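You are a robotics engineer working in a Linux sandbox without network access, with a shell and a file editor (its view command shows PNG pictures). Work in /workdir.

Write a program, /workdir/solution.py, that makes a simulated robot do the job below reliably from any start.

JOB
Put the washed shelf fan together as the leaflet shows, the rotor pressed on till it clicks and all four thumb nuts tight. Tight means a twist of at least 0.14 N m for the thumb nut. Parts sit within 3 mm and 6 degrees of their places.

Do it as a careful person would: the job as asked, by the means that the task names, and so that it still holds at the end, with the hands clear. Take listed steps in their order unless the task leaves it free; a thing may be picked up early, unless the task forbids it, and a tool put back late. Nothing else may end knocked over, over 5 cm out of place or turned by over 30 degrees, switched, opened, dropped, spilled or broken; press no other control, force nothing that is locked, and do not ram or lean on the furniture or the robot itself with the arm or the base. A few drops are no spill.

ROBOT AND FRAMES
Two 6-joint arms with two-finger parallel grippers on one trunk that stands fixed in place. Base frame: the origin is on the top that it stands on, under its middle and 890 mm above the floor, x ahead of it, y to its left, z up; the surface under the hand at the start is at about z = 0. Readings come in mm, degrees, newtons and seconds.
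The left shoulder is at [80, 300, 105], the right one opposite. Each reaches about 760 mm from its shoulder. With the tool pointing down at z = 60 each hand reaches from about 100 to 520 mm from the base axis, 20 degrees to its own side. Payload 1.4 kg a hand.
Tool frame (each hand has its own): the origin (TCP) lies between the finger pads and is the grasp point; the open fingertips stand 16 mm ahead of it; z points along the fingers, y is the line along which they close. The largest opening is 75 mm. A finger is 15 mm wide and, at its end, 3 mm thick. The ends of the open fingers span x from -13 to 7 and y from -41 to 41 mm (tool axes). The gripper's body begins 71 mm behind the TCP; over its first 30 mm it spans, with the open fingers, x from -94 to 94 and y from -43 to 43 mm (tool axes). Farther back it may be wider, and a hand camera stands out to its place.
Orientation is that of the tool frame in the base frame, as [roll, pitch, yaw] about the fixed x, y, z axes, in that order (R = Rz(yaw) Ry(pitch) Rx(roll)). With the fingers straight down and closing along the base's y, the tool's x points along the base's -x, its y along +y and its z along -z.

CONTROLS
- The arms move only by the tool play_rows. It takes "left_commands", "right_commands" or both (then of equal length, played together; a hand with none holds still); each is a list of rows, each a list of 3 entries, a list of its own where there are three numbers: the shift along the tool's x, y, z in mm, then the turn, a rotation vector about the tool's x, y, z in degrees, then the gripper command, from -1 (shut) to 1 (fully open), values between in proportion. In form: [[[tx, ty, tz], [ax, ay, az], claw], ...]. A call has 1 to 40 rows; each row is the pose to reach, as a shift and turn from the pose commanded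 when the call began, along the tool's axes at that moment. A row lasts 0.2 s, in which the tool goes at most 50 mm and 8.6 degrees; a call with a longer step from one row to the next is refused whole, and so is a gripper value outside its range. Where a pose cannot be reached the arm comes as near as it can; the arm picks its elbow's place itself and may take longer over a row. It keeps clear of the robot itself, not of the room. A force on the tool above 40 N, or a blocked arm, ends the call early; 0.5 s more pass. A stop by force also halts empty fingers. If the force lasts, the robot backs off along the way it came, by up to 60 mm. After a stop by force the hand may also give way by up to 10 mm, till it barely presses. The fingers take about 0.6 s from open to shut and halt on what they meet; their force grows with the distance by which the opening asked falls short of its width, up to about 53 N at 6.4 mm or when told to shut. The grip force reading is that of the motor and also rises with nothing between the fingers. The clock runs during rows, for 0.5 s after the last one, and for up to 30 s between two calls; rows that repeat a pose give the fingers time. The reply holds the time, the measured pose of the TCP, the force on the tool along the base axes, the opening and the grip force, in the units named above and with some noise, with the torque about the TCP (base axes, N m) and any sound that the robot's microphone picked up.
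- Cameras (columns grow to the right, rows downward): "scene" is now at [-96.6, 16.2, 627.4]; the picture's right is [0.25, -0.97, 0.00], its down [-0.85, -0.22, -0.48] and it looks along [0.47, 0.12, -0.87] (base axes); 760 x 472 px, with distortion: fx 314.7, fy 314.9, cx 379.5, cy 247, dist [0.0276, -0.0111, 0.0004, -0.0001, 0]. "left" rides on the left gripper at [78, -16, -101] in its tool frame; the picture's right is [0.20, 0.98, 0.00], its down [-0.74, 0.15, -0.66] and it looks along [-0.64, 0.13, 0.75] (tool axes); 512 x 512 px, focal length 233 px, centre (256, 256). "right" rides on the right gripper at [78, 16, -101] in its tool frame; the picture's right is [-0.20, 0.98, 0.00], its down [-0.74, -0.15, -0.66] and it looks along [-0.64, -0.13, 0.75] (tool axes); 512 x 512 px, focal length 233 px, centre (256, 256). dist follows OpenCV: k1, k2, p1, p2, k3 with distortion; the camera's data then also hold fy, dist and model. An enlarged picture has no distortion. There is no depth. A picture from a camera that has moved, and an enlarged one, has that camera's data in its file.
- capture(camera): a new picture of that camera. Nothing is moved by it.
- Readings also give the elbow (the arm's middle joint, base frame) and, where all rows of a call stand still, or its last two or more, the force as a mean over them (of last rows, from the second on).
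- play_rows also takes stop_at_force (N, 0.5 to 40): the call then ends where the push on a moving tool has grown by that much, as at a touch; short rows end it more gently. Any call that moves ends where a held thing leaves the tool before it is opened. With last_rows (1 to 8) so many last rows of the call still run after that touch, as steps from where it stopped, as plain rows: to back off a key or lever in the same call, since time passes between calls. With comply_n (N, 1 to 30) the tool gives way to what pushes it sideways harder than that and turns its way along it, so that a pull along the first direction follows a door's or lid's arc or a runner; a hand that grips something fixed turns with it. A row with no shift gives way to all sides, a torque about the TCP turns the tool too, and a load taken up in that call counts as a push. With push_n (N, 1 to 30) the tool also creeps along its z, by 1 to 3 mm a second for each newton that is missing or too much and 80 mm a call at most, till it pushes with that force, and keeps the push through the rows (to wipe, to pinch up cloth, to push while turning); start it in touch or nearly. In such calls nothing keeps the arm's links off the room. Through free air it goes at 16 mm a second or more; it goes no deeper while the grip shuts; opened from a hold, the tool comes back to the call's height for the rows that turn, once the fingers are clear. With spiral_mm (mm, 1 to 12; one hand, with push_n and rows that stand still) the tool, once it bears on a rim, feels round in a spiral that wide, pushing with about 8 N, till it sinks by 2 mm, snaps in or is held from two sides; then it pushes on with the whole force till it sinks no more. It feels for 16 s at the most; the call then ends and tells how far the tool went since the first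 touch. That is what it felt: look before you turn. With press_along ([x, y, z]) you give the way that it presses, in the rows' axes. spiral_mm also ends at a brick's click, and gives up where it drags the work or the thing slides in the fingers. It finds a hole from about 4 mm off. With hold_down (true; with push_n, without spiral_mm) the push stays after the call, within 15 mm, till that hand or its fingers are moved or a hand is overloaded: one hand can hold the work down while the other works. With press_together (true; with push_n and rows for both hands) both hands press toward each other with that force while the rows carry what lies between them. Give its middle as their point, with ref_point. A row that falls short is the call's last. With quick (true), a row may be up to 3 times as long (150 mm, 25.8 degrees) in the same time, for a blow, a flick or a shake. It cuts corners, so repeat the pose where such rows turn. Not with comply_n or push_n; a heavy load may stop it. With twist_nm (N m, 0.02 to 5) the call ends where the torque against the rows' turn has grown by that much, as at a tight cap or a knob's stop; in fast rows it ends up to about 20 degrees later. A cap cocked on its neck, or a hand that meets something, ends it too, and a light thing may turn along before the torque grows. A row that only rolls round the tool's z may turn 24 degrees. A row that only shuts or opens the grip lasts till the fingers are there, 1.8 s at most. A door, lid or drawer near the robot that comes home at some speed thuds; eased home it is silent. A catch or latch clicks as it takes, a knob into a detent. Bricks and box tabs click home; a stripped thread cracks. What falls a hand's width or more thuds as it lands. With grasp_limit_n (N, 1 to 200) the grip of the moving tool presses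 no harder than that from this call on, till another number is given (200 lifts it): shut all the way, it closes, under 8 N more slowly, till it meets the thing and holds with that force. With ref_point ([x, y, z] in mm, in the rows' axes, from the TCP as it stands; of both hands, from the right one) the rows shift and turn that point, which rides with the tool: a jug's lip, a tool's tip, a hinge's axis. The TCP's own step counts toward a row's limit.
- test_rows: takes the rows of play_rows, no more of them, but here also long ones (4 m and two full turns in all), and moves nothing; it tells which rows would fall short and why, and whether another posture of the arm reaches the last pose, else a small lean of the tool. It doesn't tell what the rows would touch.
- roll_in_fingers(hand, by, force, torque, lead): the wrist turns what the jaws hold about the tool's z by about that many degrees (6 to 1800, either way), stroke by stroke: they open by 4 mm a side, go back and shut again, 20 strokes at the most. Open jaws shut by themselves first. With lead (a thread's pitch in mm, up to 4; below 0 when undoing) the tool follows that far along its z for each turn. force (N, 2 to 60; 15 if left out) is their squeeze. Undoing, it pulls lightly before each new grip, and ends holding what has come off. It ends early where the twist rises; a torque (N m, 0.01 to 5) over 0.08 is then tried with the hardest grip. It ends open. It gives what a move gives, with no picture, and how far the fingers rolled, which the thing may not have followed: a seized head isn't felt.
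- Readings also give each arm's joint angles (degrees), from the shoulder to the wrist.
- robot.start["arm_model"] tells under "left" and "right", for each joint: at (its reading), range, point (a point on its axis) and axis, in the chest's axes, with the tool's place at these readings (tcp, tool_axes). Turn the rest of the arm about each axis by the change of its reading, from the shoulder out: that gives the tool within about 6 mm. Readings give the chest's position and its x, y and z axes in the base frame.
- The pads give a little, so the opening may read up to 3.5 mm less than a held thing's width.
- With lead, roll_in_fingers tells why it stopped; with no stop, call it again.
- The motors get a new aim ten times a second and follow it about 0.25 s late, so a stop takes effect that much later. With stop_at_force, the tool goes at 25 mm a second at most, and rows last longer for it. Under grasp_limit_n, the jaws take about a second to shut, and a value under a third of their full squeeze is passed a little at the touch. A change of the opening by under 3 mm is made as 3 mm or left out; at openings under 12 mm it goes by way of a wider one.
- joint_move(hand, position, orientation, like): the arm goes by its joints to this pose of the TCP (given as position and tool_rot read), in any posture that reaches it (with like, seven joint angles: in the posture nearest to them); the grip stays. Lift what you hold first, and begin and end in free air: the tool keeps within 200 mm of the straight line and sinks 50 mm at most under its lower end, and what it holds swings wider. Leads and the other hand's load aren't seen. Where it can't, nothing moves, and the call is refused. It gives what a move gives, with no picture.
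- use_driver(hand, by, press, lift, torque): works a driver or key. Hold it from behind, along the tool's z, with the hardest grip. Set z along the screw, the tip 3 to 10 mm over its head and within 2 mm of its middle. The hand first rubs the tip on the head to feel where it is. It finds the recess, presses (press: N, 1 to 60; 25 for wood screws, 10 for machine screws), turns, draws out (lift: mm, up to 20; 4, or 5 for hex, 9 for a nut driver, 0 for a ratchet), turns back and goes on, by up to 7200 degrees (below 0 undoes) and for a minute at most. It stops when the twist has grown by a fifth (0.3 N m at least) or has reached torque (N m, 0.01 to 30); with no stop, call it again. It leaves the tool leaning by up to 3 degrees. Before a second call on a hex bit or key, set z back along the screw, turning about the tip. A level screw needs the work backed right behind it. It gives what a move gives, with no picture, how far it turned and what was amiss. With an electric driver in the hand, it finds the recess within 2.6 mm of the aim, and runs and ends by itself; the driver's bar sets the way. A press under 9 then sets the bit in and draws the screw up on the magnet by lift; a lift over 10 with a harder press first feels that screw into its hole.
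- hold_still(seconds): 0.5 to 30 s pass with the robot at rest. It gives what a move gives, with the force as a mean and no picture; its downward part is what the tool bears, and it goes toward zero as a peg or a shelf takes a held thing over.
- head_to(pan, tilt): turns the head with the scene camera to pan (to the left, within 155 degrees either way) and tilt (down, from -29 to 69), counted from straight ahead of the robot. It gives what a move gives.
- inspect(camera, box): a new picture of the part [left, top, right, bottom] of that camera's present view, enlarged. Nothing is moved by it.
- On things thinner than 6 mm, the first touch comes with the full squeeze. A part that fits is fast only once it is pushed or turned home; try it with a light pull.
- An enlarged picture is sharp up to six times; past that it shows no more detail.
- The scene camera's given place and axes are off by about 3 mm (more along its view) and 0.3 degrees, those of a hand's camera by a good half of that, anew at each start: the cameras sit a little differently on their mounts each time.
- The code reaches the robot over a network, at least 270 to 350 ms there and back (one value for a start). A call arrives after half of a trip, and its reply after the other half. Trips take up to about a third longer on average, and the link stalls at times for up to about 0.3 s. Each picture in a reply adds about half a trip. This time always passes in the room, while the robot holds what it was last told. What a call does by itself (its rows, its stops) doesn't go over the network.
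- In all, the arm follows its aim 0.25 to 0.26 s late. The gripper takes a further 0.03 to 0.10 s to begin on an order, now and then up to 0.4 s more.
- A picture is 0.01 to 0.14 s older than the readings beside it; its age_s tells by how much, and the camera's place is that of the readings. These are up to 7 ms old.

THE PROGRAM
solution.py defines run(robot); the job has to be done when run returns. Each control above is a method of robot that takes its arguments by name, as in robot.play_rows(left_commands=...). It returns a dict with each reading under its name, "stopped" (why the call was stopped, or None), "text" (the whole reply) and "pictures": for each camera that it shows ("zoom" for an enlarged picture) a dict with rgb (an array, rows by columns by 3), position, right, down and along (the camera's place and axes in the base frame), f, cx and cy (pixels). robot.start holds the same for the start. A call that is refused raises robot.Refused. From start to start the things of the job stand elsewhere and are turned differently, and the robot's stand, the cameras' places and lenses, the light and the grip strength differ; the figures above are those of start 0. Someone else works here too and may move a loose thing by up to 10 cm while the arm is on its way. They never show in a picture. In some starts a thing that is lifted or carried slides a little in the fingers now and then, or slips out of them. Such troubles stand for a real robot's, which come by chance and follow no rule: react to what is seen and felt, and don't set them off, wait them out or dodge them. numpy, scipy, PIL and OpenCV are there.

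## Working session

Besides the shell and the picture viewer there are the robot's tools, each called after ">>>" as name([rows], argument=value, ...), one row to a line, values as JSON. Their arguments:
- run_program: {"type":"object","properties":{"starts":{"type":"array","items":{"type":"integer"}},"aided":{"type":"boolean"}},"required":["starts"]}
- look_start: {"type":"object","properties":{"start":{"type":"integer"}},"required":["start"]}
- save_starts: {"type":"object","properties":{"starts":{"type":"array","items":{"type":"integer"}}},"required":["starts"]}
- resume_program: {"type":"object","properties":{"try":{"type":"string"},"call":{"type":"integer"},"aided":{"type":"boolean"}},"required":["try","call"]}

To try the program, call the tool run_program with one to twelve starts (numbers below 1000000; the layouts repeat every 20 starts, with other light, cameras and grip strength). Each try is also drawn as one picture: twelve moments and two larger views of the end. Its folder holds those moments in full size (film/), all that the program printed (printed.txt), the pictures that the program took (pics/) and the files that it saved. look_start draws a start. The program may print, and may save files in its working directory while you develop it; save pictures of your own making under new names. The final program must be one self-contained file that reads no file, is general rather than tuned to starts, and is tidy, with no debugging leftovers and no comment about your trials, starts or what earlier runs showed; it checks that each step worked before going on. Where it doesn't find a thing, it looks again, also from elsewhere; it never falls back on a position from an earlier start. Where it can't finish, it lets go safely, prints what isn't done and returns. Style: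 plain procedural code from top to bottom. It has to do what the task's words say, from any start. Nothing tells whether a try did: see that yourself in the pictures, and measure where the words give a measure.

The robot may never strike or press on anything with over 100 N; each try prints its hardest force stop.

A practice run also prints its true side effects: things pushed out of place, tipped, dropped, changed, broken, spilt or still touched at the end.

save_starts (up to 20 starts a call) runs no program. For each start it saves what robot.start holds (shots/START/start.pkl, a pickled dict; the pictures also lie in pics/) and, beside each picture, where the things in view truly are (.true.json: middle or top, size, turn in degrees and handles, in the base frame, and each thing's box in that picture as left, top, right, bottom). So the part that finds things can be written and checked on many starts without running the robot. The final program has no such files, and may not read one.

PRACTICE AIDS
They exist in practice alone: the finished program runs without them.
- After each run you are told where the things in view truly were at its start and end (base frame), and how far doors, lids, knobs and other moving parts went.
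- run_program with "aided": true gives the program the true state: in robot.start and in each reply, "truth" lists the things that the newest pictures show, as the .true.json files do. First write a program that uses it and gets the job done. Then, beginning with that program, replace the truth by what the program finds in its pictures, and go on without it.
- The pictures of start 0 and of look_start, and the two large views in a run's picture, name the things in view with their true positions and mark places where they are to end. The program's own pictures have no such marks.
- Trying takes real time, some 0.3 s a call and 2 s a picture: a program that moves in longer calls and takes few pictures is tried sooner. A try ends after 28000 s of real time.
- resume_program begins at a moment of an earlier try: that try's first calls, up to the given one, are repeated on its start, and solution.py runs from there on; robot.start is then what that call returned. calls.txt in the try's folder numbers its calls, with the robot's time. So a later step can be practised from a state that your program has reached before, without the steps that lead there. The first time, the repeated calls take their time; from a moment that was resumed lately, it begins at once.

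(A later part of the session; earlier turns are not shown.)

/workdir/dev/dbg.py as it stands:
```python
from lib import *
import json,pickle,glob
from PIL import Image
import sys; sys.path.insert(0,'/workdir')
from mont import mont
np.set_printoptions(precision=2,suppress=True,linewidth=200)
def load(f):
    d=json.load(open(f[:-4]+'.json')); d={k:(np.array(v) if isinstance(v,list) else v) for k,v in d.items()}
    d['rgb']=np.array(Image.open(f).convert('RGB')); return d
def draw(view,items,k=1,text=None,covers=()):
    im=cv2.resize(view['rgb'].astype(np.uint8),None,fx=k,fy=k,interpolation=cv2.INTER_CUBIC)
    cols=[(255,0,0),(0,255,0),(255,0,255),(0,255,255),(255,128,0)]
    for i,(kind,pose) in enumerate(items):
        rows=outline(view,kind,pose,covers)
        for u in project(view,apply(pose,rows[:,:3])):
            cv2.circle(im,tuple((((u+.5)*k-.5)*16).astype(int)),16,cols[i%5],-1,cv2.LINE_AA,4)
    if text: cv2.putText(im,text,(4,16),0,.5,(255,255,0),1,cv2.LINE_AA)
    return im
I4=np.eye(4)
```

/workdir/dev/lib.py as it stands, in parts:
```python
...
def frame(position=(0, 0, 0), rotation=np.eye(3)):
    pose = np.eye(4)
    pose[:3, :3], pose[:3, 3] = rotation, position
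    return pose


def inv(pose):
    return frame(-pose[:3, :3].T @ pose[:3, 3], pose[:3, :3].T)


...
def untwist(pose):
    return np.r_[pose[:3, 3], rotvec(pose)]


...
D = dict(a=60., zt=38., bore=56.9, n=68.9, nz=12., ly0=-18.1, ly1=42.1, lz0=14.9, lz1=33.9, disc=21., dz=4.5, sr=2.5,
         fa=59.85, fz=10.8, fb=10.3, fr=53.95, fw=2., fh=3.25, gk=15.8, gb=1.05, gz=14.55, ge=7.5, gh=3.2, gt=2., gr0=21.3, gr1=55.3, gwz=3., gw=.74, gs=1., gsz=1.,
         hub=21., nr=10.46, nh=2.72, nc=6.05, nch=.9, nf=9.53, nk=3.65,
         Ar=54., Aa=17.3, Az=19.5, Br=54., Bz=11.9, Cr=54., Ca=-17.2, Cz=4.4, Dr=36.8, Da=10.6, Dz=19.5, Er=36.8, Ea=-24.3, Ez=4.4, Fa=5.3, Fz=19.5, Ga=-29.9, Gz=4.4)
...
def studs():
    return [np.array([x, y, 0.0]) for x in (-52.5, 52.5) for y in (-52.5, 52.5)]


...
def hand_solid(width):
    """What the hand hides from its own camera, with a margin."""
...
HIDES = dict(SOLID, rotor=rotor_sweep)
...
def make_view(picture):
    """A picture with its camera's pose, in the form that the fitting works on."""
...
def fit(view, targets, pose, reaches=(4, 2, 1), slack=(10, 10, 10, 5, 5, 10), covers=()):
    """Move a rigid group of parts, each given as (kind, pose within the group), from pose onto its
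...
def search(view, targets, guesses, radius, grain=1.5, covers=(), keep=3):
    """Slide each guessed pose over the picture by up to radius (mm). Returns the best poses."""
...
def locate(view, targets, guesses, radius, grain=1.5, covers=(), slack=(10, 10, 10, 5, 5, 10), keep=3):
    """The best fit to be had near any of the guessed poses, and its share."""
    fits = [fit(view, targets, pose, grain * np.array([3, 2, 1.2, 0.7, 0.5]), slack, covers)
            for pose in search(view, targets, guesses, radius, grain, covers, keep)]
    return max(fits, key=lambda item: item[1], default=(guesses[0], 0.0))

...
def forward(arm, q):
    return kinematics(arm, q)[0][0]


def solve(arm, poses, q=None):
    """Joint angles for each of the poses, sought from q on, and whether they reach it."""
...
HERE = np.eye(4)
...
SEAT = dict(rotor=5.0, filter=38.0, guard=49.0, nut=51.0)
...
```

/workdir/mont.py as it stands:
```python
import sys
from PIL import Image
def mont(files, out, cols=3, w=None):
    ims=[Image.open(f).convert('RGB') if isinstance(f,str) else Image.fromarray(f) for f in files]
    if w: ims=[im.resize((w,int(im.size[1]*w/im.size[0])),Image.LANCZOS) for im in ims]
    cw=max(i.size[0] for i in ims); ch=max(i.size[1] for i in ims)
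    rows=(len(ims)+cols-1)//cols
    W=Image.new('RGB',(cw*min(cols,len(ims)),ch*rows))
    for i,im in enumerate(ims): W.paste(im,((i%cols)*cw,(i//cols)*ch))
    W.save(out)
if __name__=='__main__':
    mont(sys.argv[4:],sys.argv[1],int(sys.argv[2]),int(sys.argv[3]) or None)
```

```bash
cd /workdir; grep -E "hou" runs/024_start70/log.txt | cut -c1-110 | awk '$1>122' | head -6; grep -E "fit .*hou" runs/024_start70/log.txt | awk '{printf "%s:%s ", $4,$6}' | cut -c1-400; echo; cat > dev/fits2.py <<'EOF'
import sys, glob
from PIL import Image
ims=[]
for a in sys.argv[1:]:
    run,n=a.split(':'); d=sorted(glob.glob(f'/workdir/runs/*{run}'))[-1] if '_' not in run else f'/workdir/runs/{run}'
    ims.append(Image.open(f'{d}/fits/{int(n):03d}.jpg' if n.isdigit() else f'{d}/{n}').convert('RGB'))
S=int(420 if len(ims)>4 else 560); c=min(len(ims),3 if len(ims)>4 else 2); r=-(-len(ims)//c)
o=Image.new('RGB',(c*S,r*S))
for i,im in enumerate(ims):
    im.thumbnail((S,S)); o.paste(im,(i%c*S,i//c*S))
o.save('/workdir/pics/m.png')
EOF
python dev/fits2.py start63:91 start63:95 start67:3 start70:60 start70:61 start70:62
```

```text
 124  194.1       fit 58 fil+gua+hou+nes 0.64 [ 1.   0.3  2.7 -0.5  0.3  0.1]
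 128  205.0       fit 60 fil+gua+hou+nes 0.44 [  4.9 -17.6   7.1  -1.1  -0.3  -0.8]
 130  207.8       fit 61 fil+gua+hou+nes 0.34 [  5.4 -21.4   3.9   1.1   0.3  -0.6]
 132  210.7       fit 62 fil+gua+hou+nes 0.39 [  5.  -18.5   3.5  -1.3   0.3  -0.4]
 137  225.5       fit 63 fil+gua+hou+nes 0.60 [  2.5 -12.6  -7.6  -0.1  -0.1  -0. ]
 141  238.2       fit 65 fil+gua+hou+nes 0.38 [  4.9 -20.2   2.9  -1.9  -0.6  -1.4]
3:0.48 4:0.14 5:0.49 6:0.17 7:0.49 8:0.21 9:0.53 32:0.77 33:0.78 34:0.79 40:0.77 42:0.80 43:0.80 49:0.74 51:0.77 52:0.76 58:0.64 60:0.44 61:0.34 62:0.39 63:0.60 65:0.38 66:0.34 67:0.38 68:0.64 70:0.32 71:0.37 72:0.36 73:0.62 75:0.35 76:0.35 77:0.44 78:0.63 80:0.37 81:0.35 82:0.39 83:0.62 85:0.38 86:0.35 87:0.43 
```

View /workdir/pics/m.png

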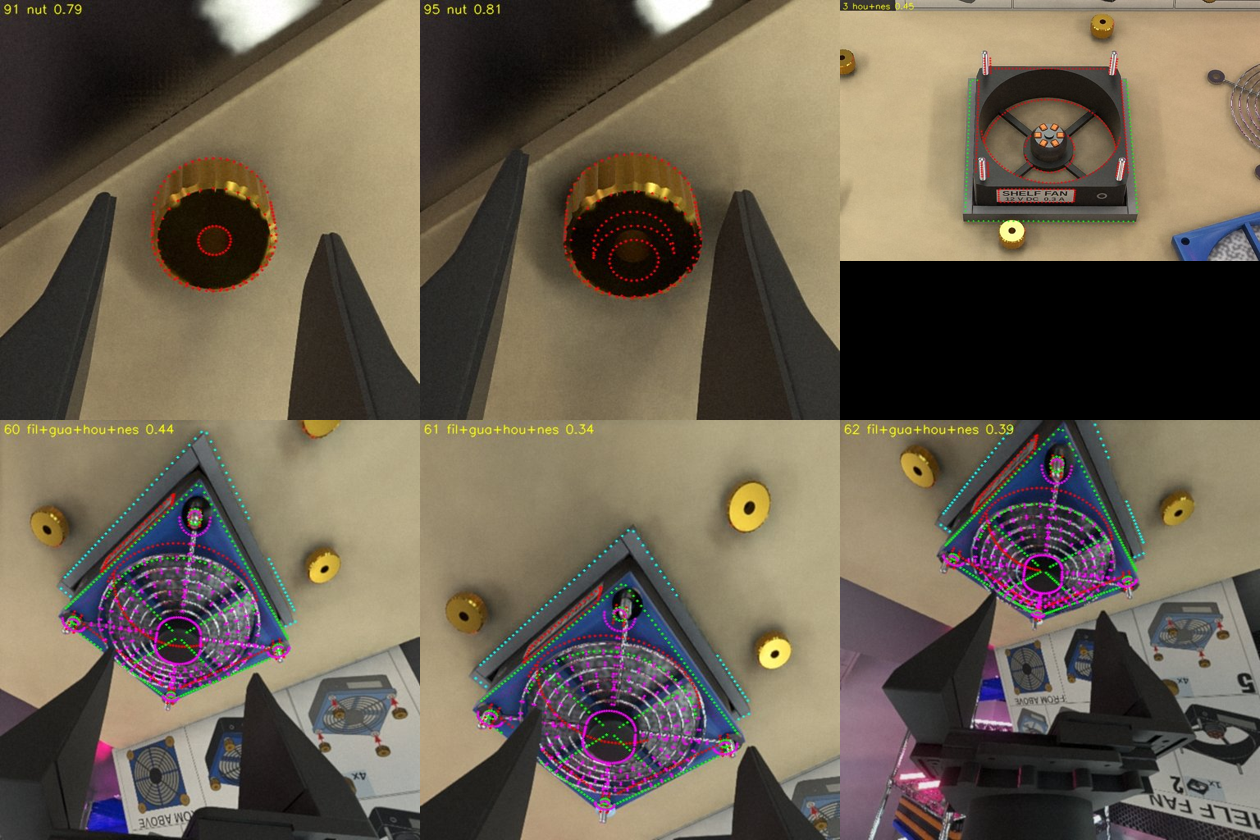

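```bash
cd /workdir/dev
cat > data.py <<'EOF'
"""offline picture sets rebuilt from run folders"""
import lib, glob, json, re, pickle, numpy as np
from lib import *
from PIL import Image
def picture(f):
    c=json.load(open(f)); c['rgb']=np.array(Image.open(f[:-4]+'png').convert('RGB')); return make_view(c)
def events(pattern='/workdir/runs/0[12][94]_start*'):
    """yields (start, call, kind, arm, view-loader, info)"""
    for d in sorted(glob.glob(pattern)):
        cks=sorted(glob.glob(d+'/ck_*.pkl'))
        if not cks: continue
        job=pickle.load(open(cks[0],'rb'))
        calls=[int(l.split()[0]) for l in open(d+'/calls.txt') if 'inspect' in l]
        files=dict(zip(calls,sorted(glob.glob(d+'/pics/*zoom.json'))))
        lines=[l for l in open(d+'/log.txt') if not l.startswith('CKPT')]
        bias={'left':np.zeros(6),'right':np.zeros(6)}; hand='left'; done=[]; seen=set(); taking=False
        for i,l in enumerate(lines):
            w=l.split(); c=int(w[0])
            if w[2]=='PLAN': hand=w[4]; taking=w[3]=='nut'
            if w[2] in('grasp','MISHAP'): taking=False
            if w[2]=='DONE': done=done+[(w[3],frame((studs()[(0,3,1,2)[len(done)-3]] if w[3]=='nut' else 0*Z)+Z*SEAT[w[3]]))]
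            if w[2]=='anchor': bias[w[3]]=np.array(re.search(r'bias \[(.*)\]',l)[1].split(),float)
            if w[2]!='fit' or c in seen or c not in files: continue
            meta=json.load(open(files[c]))
            if meta['position'][2]>500: continue
            h=hand
            if 'hou' in w[4]:
                nx=lines[i+1].split()
                if nx[2]=='anchor': h=nx[3]
                kind='anchor'
            elif w[4]=='nut' and taking: kind='nut'
            else: continue
            seen.add(c); arm=job.arms[h=='right']
            def load(f=files[c],arm=arm,b=bias[h]):
                v=picture(f); q=solve(arm,v['pose']@inv(arm.given_mount))[0][0]; T=forward(arm,q+b); v['pose']=T@arm.mount; return v,T,q
            yield SimpleNamespace(start=d.split('start')[1],call=c,n=int(w[3]),kind=kind,arm=arm,load=load,job=job,done=done,name=w[4],share=float(w[5]),line=l)
EOF
cat > t25.py <<'EOF'
from data import *
from dbg import draw
np.set_printoptions(precision=2,suppress=True,linewidth=200)
E=[e for e in events() if e.kind=='anchor' and e.name=='hou+nes']
print(len(E))
res=[]
for e in E[::2]:
    v,T,q=e.load(); cov=[(hand_solid(50),T)]+[(HIDES[k],e.job.housing@p) for k,p in e.done]
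    P,s=locate(v,[('housing',HERE),('nest',HERE)],[e.job.housing],30,covers=cov,slack=(10,10,10,3,3,3))
    P,s=fit(v,[('housing',HERE)],P,(1.5,1,.7),(1.5,1.5,1,.4,.4,1),cov)
    r=[]
    for n in (66.5,67.5,68,68.5,69,69.5):
        lib.D['n']=n
        N,sn=fit(v,[('nest',HERE)],P,(2.5,1.5,1,.7),(1.5,1.5,.01,.01,.01,1),cov); r.append(sn)
    lib.D['n']=68.9
    N,sn=fit(v,[('nest',HERE)],P,(2.5,1.5,1,.7),(1.5,1.5,.01,.01,.01,1),cov)
    print(e.start,e.call,'%.2f'%s,np.array(r),untwist(inv(P)@N)[[0,1,5]])
    if len(res)<2 and e.start in('62','70'): res.append(draw(v,[('housing',P),('nest',N)],text=e.start,covers=cov))
Image.fromarray(np.hstack(res)).save('/workdir/pics/m.png')
EOF
python t25.py | awk 'NR%2==1' | head -24
```

```text
Traceback (most recent call last):
  File "/workdir/dev/t25.py", line 4, in <module>
    E=[e for e in events() if e.kind=='anchor' and e.name=='hou+nes']
                  ~~~~~~^^
  File "/workdir/dev/data.py", line 15, in events
    lines=[l for l in open(d+'/log.txt') if not l.startswith('CKPT')]
                      ~~~~^^^^^^^^^^^^^^
FileNotFoundError: [Errno 2] No such file or directory: '/workdir/runs/014_start0/log.txt'
```

View /workdir/pics/m.png

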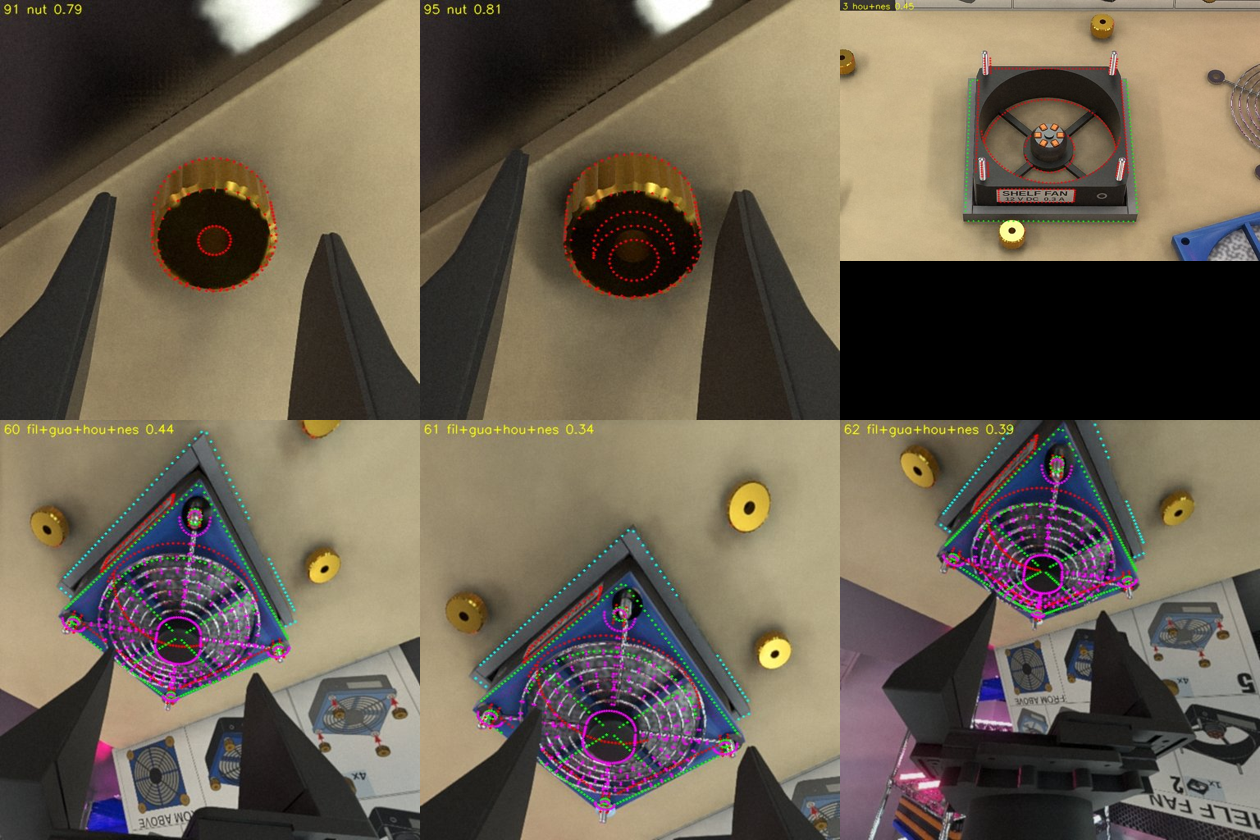

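```bash
cd /workdir/dev; sed -i "s#def events(pattern=.*#def events(runs=('019','024')):#; s#for d in sorted(glob.glob(pattern)):#for d in sorted(sum((glob.glob(f'/workdir/runs/{r}_start*') for r in runs),[])):#" data.py; python t25.py | awk 'NR%2==1' | head -24
```

```text
96
40 24 0.75 [0.49 0.94 0.94 0.96 0.98 0.94] [-0.01 -0.1   0.07]
40 67 0.69 [0.92 0.92 0.92 0.94 0.68 0.62] [-0.06  0.5  -0.08]
41 47 0.63 [0.91 0.88 0.78 0.76 0.82 0.76] [ 0.43  0.03 -0.02]
42 15 0.80 [0. 0. 0. 0. 0. 0.] [0. 0. 0.]
42 44 0.59 [0.48 0.95 0.95 0.96 0.99 0.94] [-0.04  0.09 -0.01]
51 22 0.75 [0.   0.91 0.95 0.95 1.   0.92] [-0.15  0.11 -0.09]
51 63 0.79 [0.   0.86 0.72 0.72 0.77 0.54] [0.54 0.24 0.14]
60 54 0.63 [0.   0.   0.94 0.97 0.97 0.92] [1.19 0.17 0.02]
61 20 0.86 [0.   0.   0.   0.91 0.92 0.83] [ 0.06  0.18 -0.02]
61 59 0.62 [0.   0.94 0.92 0.96 1.   0.96] [-0.03  0.82 -0.01]
62 46 0.63 [0.   0.   0.   0.59 0.62 0.5 ] [ 0.38 -0.04 -0.29]
63 20 0.80 [0.   0.94 0.92 0.74 0.77 0.7 ] [-0.09  0.16 -0.01]
63 60 0.79 [0.88 0.92 0.79 0.78 0.83 0.78] [ 0.41 -0.14 -0.05]
64 19 0.82 [0.89 0.95 0.95 0.95 0.96 0.92] [-0.05  0.26  0.06]
65 15 0.82 [0.   0.89 0.92 0.81 0.84 0.78] [ 0.06 -0.03 -0.03]
65 57 0.79 [0.83 0.92 0.85 0.8  0.86 0.78] [ 0.3  -0.01 -0.05]
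66 19 0.76 [0.   0.94 0.94 0.95 0.96 0.91] [ 0.76 -0.15 -0.01]
66 67 0.76 [0.   0.86 0.78 0.72 0.81 0.69] [ 0.43 -0.15 -0.1 ]
68 47 0.63 [0.   0.   0.7  0.87 0.92 0.86] [ 0.23 -0.14 -0.  ]
69 15 0.86 [0.92 0.89 0.96 0.78 0.8  0.77] [ 0.46 -0.06 -0.09]
69 53 0.80 [0.1  0.92 0.7  0.7  0.79 0.76] [0.62 0.12 0.01]
70 34 0.76 [0.92 0.91 0.95 0.95 1.   0.87] [-0.37  0.02  0.14]
71 15 0.91 [0.   0.89 0.92 0.82 0.81 0.8 ] [ 0.13  0.01 -0.02]
```

```bash
cd /workdir; echo == 61; awk '$1>=88 && $1<=135' runs/024_start61/log.txt | grep -v -E "settle|fit " | cut -c1-170; echo == 68; grep -n -E "CKPT 5" runs/024_start68/log.txt; awk '/CKPT 5/{f=1} f' runs/024_start68/log.txt | grep -v -E "fit |anchor|shares" | cut -c1-150 | head -24; ls runs/024_start61/film runs/024_start68/film
```

```text
== 61
  88  162.3    anchor right [-0.1 -0.2 -0.3 -0.   0.  -0.1] bias [ 0.5 -0.7  0.8 -0.8  1.  -1.5]
  94  171.4    grasp error [-0.4  0.1 -0.3 -0.1 -0.4  0. ]
  97  175.7    held 29.8 [-0.6  0.1 -0.8  0.2 -0.1 -0. ]
  98  180.1    [play_rows] stopped in row 13 (right hand): the held thing left the tool; the commanded pose is now the measured one []
  98  180.1 MISHAP guard stopped in row 13 (right hand): the held thing left the tool; the commanded pose is now the measured one
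 108  193.1       guard shares [0.09, 0.1]
 109  193.1       guard shares [0.03, 0.04]
 110  193.1       guard shares [0.14, 0.12]
 110  193.1    survey [('nut', array([464., -38.,  12.]), 1), ('nut', array([198., -79.,  12.]), 0), ('nut', array([492.,  82.,  12.]), 0), ('nut', array([173.,   7.,  10
 112  193.1       guard shares [0.03]
 113  193.1       guard shares [0.03, 0.05]
 114  193.1       guard shares [0.44]
 114  193.1    survey [('nut', array([464., -38.,  12.]), 1), ('nut', array([198., -79.,  12.]), 0), ('nut', array([492.,  82.,  12.]), 0), ('nut', array([173.,   7.,  10
 116  193.1       guard shares [0.1]
 117  193.1       guard shares [0.08, 0.06]
 118  193.1       guard shares [0.11]
 118  193.1    survey [('nut', array([464., -38.,  12.]), 1), ('nut', array([198., -79.,  12.]), 0), ('nut', array([492.,  82.,  12.]), 0), ('nut', array([173.,   7.,  10
 122  215.0       guard shares [0.39]
 123  215.0       guard shares [0.26]
 124  215.0       guard shares [0.26]
 124  215.0    survey [('nut', array([464., -38.,  12.]), 1), ('nut', array([198., -79.,  12.]), 0), ('nut', array([492.,  82.,  12.]), 0), ('nut', array([173.,   7.,  10
 128  222.7       guard shares [0.33]
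 128  222.7    survey [('nut', array([464., -38.,  12.]), 1), ('nut', array([198., -79.,  12.]), 0), ('nut', array([492.,  82.,  12.]), 0), ('nut', array([173.,   7.,  10
 131  231.1       guard shares [0.29]
 132  231.1       guard shares [0.19]
 133  231.1       guard shares [0.0]
 133  231.1    survey [('nut', array([464., -38.,  12.]), 1), ('nut', array([198., -79.,  12.]), 0), ('nut', array([492.,  82.,  12.]), 0), ('nut', array([173.,   7.,  10
== 68
238:CKPT 5 call 236
CKPT 5 call 236
 236  481.2 PLAN nut left 0.6 [413.2  42.4  11.5] direct
 239  488.4       settle [ 0.5 -0.2  2.3] [ 0.2 -0.1  0.1]
 240  489.6       settle [ 0.3 -0.6  0.7] [-0.1 -0.1 -0.2]
 242  491.9       settle [ 0.3 -1.6  0.7] [-0.3 -0.3 -0. ]
 243  493.1       settle [ 0.3 -0.9  0.8] [-0.1 -0.2 -0.2]
 244  493.1    grasp error [-1.5 -0.4 -0.4  0.  -0.4  0.1]
 247  497.4    held 18.7 [ 1.1 -0.1  0.5  0.3  0.  -0. ]
 253  506.2       settle [-0.4  1.2 -2.1] [ 0.2  0.2 -0. ]
 254  507.4       settle [-1.7  2.  -1.9] [ 0.6  0.2 -0. ]
 255  508.6       settle [-0.7  1.  -1.7] [0.3 0.2 0. ]
 256  509.9       settle [0.  0.2 0.1] [ 0.  -0.1 -0.1]
 257  511.9    gate 64 [0. 0.] [ 0.  -0.4] 57.8 [ 0.   0.6 -0.1]
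 259  514.5       touch 3 0.4 [ 1.9 -1.9  1. ]
 260  515.9       touch 7 -0.5 [-0.1  0.3  1.7]
 261  517.1    rests [-0.  -0.1 -7.3  0.1  0.2  0.1]
 266  525.1    seen nut 0.32 [ 4.  -2.2 38.6] [ 0.4 -8.7 52.9] 0.6
 266  525.1 MISHAP nut the nut doesn't sit in its place
 271  532.0    seen nut 0.34 [ 4.  -2.7 37.4] [-0.1 -8.8 52.9] 0.4
 276  540.5    survey [('nut', array([173., 206.,  12.]), 1)]
 278  540.5    survey [('nut', array([173., 206.,  12.]), 1)]
 280  540.5    survey [('nut', array([173., 206.,  12.]), 1)]
 284  549.2    survey [('nut', array([173., 206.,  12.]), 1)]
 288  554.0    survey [('nut', array([173., 206.,  12.]), 1)]
runs/024_start61/film:
00_0s.png
01_33s.png
02_59s.png
03_99s.png
04_152s.png
05_205s.png
06_248s.png
07_308s.png
08_387s.png
09_471s.png
10_522s.png
11_575s.png

runs/024_start68/film:
00_0s.png
01_21s.png
02_58s.png
03_83s.png
04_121s.png
05_156s.png
06_219s.png
07_279s.png
08_392s.png
09_488s.png
10_585s.png
11_624s.png
```

View /workdir/runs/024_start61/film.png

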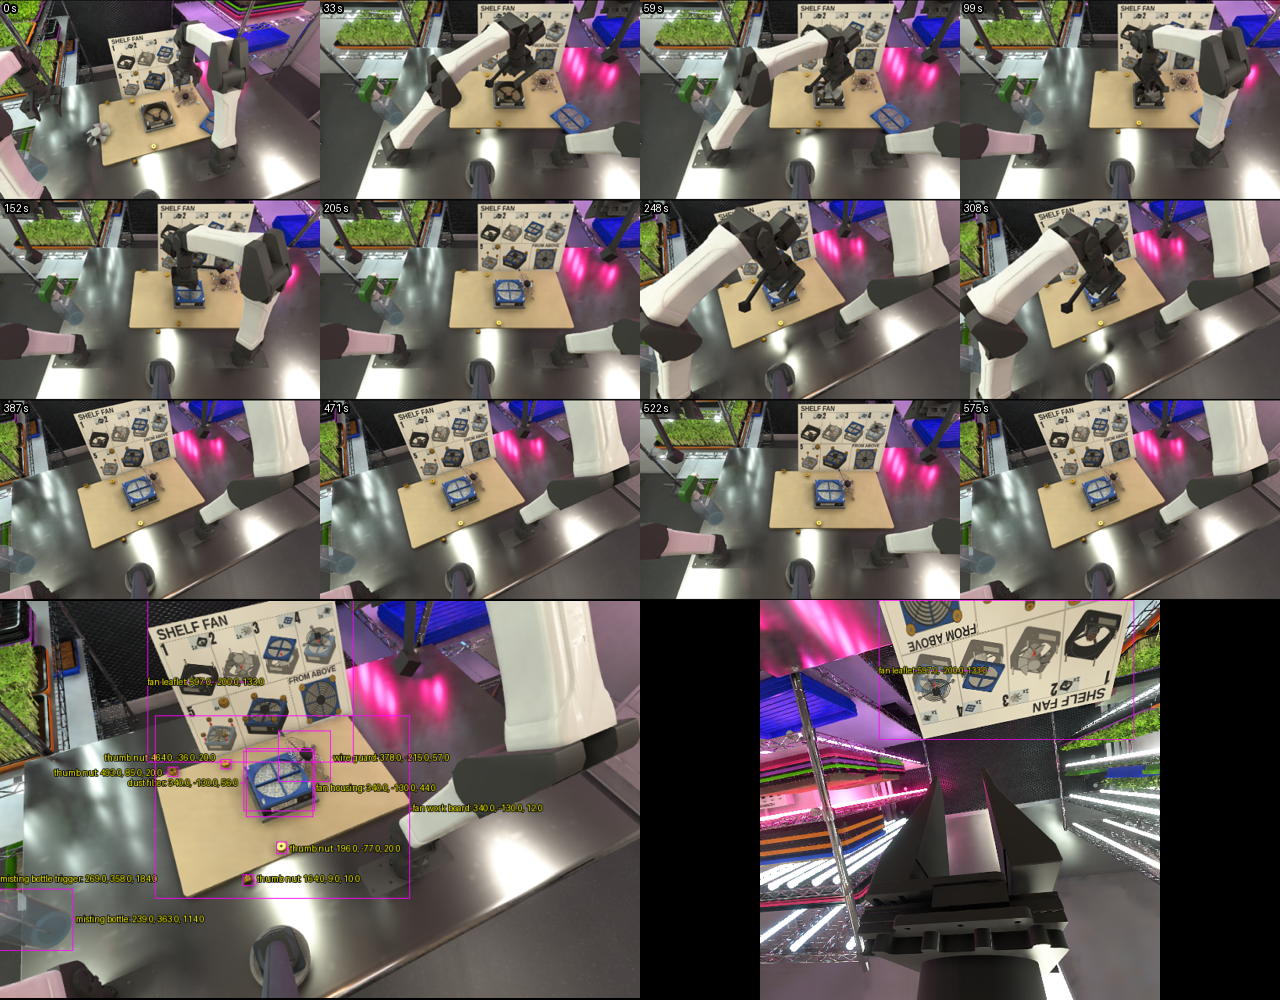

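```bash
cd /workdir; awk '$1>=244 && $1<=266' runs/024_start68/log.txt | grep -E "fit |anchor" | cut -c1-120; echo == 66; grep -E "press|\[play" runs/024_start66/log.txt | cut -c1-130 | head -24;  awk '/CKPT 6/{f=1} f' runs/024_start66/log.txt | grep -E "PLAN|shares|MISHAP|held" | cut -c1-110 | head -20; awk '/CKPT 6/{f=1} f' runs/024_start66/log.txt | grep -B5 MISHAP | grep "fit" | head -6 | cut -c1-60
```

```text
 244  493.1       fit 89 nut 0.98 [-1.2  0.4 -0.3 -0.6  0.9 -0. ]
 244  493.1       fit 90 nut 0.61 [ 0.5  0.5 -2.3  0.6  0.4  0. ]
 244  493.1       fit 91 nut 0.72 [-0.   2.9 -0.5 19.7  0.9  0.2]
 247  497.4       fit 92 nut 0.99 [ 0.1 -0.5  0.2 -0.3 -0.2 -0. ]
 249  501.5       fit 93 fil+gua+hou+nes 0.34 [-2.3 15.2 -2.4 -0.5 -0.2  0.3]
 251  503.7       fit 94 fil+gua+hou+nes 0.34 [-1.3  3.3 -0.9  1.8 -1.   1.1]
 252  503.7       fit 95 nut 0.97 [-0.2  0.1  0.4 -0.2 -0.5  0. ]
 265  525.1       fit 96 fil+gua+hou+nes 0.56 [-0.   7.3 -6.8 -0.7  0.2 -0.2]
 265  525.1    anchor left [-0.2  7.3 -6.7 -0.7  0.4 -0.2] bias [ 2.9 -3.4  3.7 -3.2  0.4  3.8]
 266  525.1       fit 97 nut 0.32 [ 0.5 -8.7 -1.1  0.3 -0.5 -0. ]
== 66
  47   81.8    press 0 [-0.6 -0.1 -2.2 -0.2 -0.  -0.2] [-0.5  0.2  2.9] 
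  48   83.5    press 7 [-0.5 -0.2 -1.7 -0.  -0.6  0.1] [-0.3  0.5  6.6] 
  49   85.2    press 14 [-0.1 -0.2 -1.5 -0.  -0.8  0.2] [3.5 2.8 9.9] 
  50   86.8    press 21 [-0.  -0.4 -1.1  0.  -1.3  0.1] [ 4.   2.3 13.3] 
  51   88.6    press 28 [-0.1 -0.1 -0.6 -0.1 -1.6  0.1] [ 2.4  2.4 16. ] 
  52   90.2    press 35 [ 0.1 -0.1 -0.2 -0.1 -2.   0.2] [ 1.8  1.3 18.3] 
  53   91.9    press 42 [ 0.5 -0.2  0.6 -0.  -2.3  0.1] [ 2.1  1.6 20.7] 
  54   93.1    [play_rows] stopped in row 2 (right hand): the force on the tool passed its limit at 40 N (the readings are from af
 282  612.2 PLAN nut left 27.1 [561.4 162.3  10. ] [433.4 165.7  32. ]
 284  621.3      nut shares [0.57, 0.56, 0.95]
 286  623.9      nut shares [0.52, 0.57, 0.78]
 290  628.9      nut shares [0.37, 0.4, 0.43]
 290  628.9 MISHAP nut the nut isn't where it was
 301  653.5      nut shares [0.55, 0.54, 0.71]
 301  653.5 PLAN nut left 35.1 [561.4 162.3  10. ] [433.4 165.7  32. ]
 303  665.4      nut shares [0.6, 0.62, 0.95]
 305  668.1      nut shares [0.55, 0.6, 0.84]
 309  673.0      nut shares [0.32, 0.37, 0.46]
 309  673.0 MISHAP nut the nut isn't where it was
 320  697.5      nut shares [0.51, 0.56, 0.73]
 320  697.5 PLAN nut left 43.1 [561.4 162.4  10. ] [433.4 165.7  32. ]
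 322  709.2      nut shares [0.61, 0.65, 0.96]
 326  714.1      nut shares [0.58, 0.58, 0.81]
 330  719.0      nut shares [0.3, 0.28, 0.48]
 330  719.0 MISHAP nut the nut isn't where it was
 341  743.6      nut shares [0.53, 0.58, 0.72]
 341  743.6 PLAN nut left 43.2 [561.4 162.4  10. ] [247.6 101.6  32.4]
 343  755.4      nut shares [0.4, 0.48, 0.87]
 290  628.9       fit 108 nut 0.37 [-0.1 -0.3 -3.7 -0.5 -0.1
 290  628.9       fit 109 nut 0.40 [ 4.   2.7  2.4 -0.1 -0.5
 290  628.9       fit 110 nut 0.43 [  -1.5   -1.1   17.5 -15
 309  673.0       fit 122 nut 0.32 [-0.9 -2.9 -2.1 -0.1 -0.9
 309  673.0       fit 123 nut 0.37 [ 0.9 -1.1  1.4  0.2 -1.1
 309  673.0       fit 124 nut 0.46 [  -1.7    1.3   17.8 -16
```

```bash
cd /workdir; awk '/CKPT 6/{f=1} f' runs/024_start66/log.txt | awk '$1>343' | grep -E "PLAN|shares|MISHAP|held" | cut -c1-110 | head -12; awk '$1>=54 && $1<=66' runs/024_start66/log.txt | cut -c1-250 | grep -v fit; python dev/fits2.py start68:93 start68:94 start66:107 start66:110
```

```text
 345  758.0      nut shares [0.43, 0.54, 0.9]
 347  760.4      nut shares [0.4, 0.53, 0.91]
 350  764.8    held 18.7 [-0.7  0.3  0.7 -0.3 -0.7  0.2]
 357  779.7 PLAN nut left 5.2 [252.  103.5  22. ] [212.3  40.7  30.7]
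 359  790.4      nut shares [0.45, 0.5, 0.49]
 359  790.4 MISHAP nut the nut isn't where it was
 370  816.4      nut shares [0.48, 0.49, 0.76]
 370  816.4 PLAN nut right 4.4 [253.4 102.2  21.6] [203.5  36.4  32.4]
 372  827.8      nut shares [0.34, 0.44, 0.59]
 375  831.8      nut shares [0.5, 0.53, 0.65]
 379  836.9      nut shares [0.29, 0.0, 0.0]
 379  836.9 MISHAP nut the nut isn't where it was
  54   93.1    [play_rows] stopped in row 2 (right hand): the force on the tool passed its limit at 40 N (the readings are from after the stop); the commanded pose is now the measured one ['heard: snap']
  54   93.1 MISHAP rotor stopped in row 2 (right hand): the force on the tool passed its limit at 40 N (the readings are from after the stop); the commanded pose is now the measured one
  58   99.0    anchor right [-0.4  0.6 -0.  -0.  -0.   0.1] bias [ 1.   0.2 -0.3  0.2  2.3 -2.7]
  59   99.0    seen rotor 0.91 [-0.  0.  5.] [-0.1 -0.1  5.4] 0.3
  60  102.2       settle [-0.3  0.5 -2.4] [-0.2  0.1  0.1]
  61  103.4       settle [-0.3  0.1 -1.7] [-0.1  0.3  0. ]
  62  104.7       settle [ 0.2 -0.2 -1.5] [-0.1  0.1 -0. ]
  63  105.9 DONE rotor
  63  105.9 PLAN filter right 1.5 [ 244.8 -231.1   13.8] direct
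  65  109.4    anchor right [ 1.9 -0.4  0.4  0.2 -0.2 -0.3] bias [ 1.3  0.4 -0.4  0.4  2.3 -2.7]
```

View /workdir/pics/m.png

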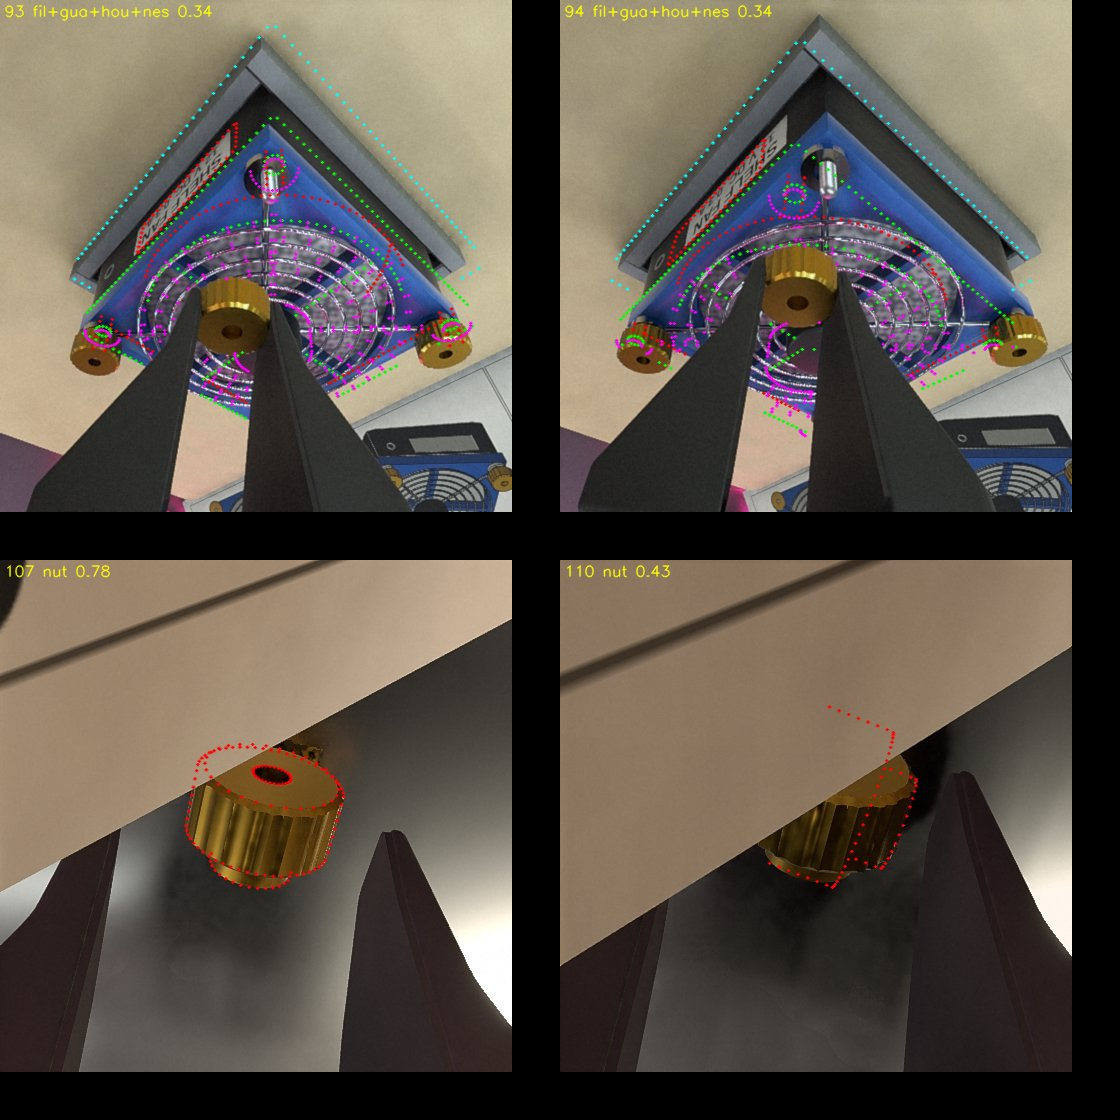

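```bash
cd /workdir; ls; ls dev; wc -l dev/p*.py; cat dev/mk.sh; cat dev/driver.py
```

```text
__pycache__
ckpt
dev
mont.py
pics
runs
shots
solution.py
start0
__pycache__
calib.py
data.py
dbg.py
devlog.py
driver.py
fits.py
fits2.py
kin.py
layouts.pkl
lib.py
mk.sh
mklay.py
old
p1_geom.py
p2_shapes.py
p3_fit.py
p4_arm.py
p5_look.py
p6_plan.py
p7_survey.py
p8_hand.py
p9_run.py
sv.py
t1.py
t10.py
t11.py
t12.py
t13.py
t14.py
t15.py
t16.py
t17.py
t2.py
t20.py
t21.py
t22.py
t23.py
t24.py
t25.py
t3.py
t4.py
t5.py
t6.py
t7.py
t8.py
t9.py
vis0.py
   66 dev/p1_geom.py
  194 dev/p2_shapes.py
  178 dev/p3_fit.py
  234 dev/p4_arm.py
   84 dev/p5_look.py
  291 dev/p6_plan.py
  186 dev/p7_survey.py
  260 dev/p8_hand.py
   58 dev/p9_run.py
 1551 total
cd /workdir/dev; cat p[0-9]*_*.py > lib.py
import os, sys
os.environ['OMP_NUM_THREADS']=os.environ['OPENBLAS_NUM_THREADS']='1'
sys.path.insert(0,'/workdir/dev')
import devlog, lib, cv2
cv2.setNumThreads(1)
def run(robot):
    lib.run(devlog.Spy(robot))
```

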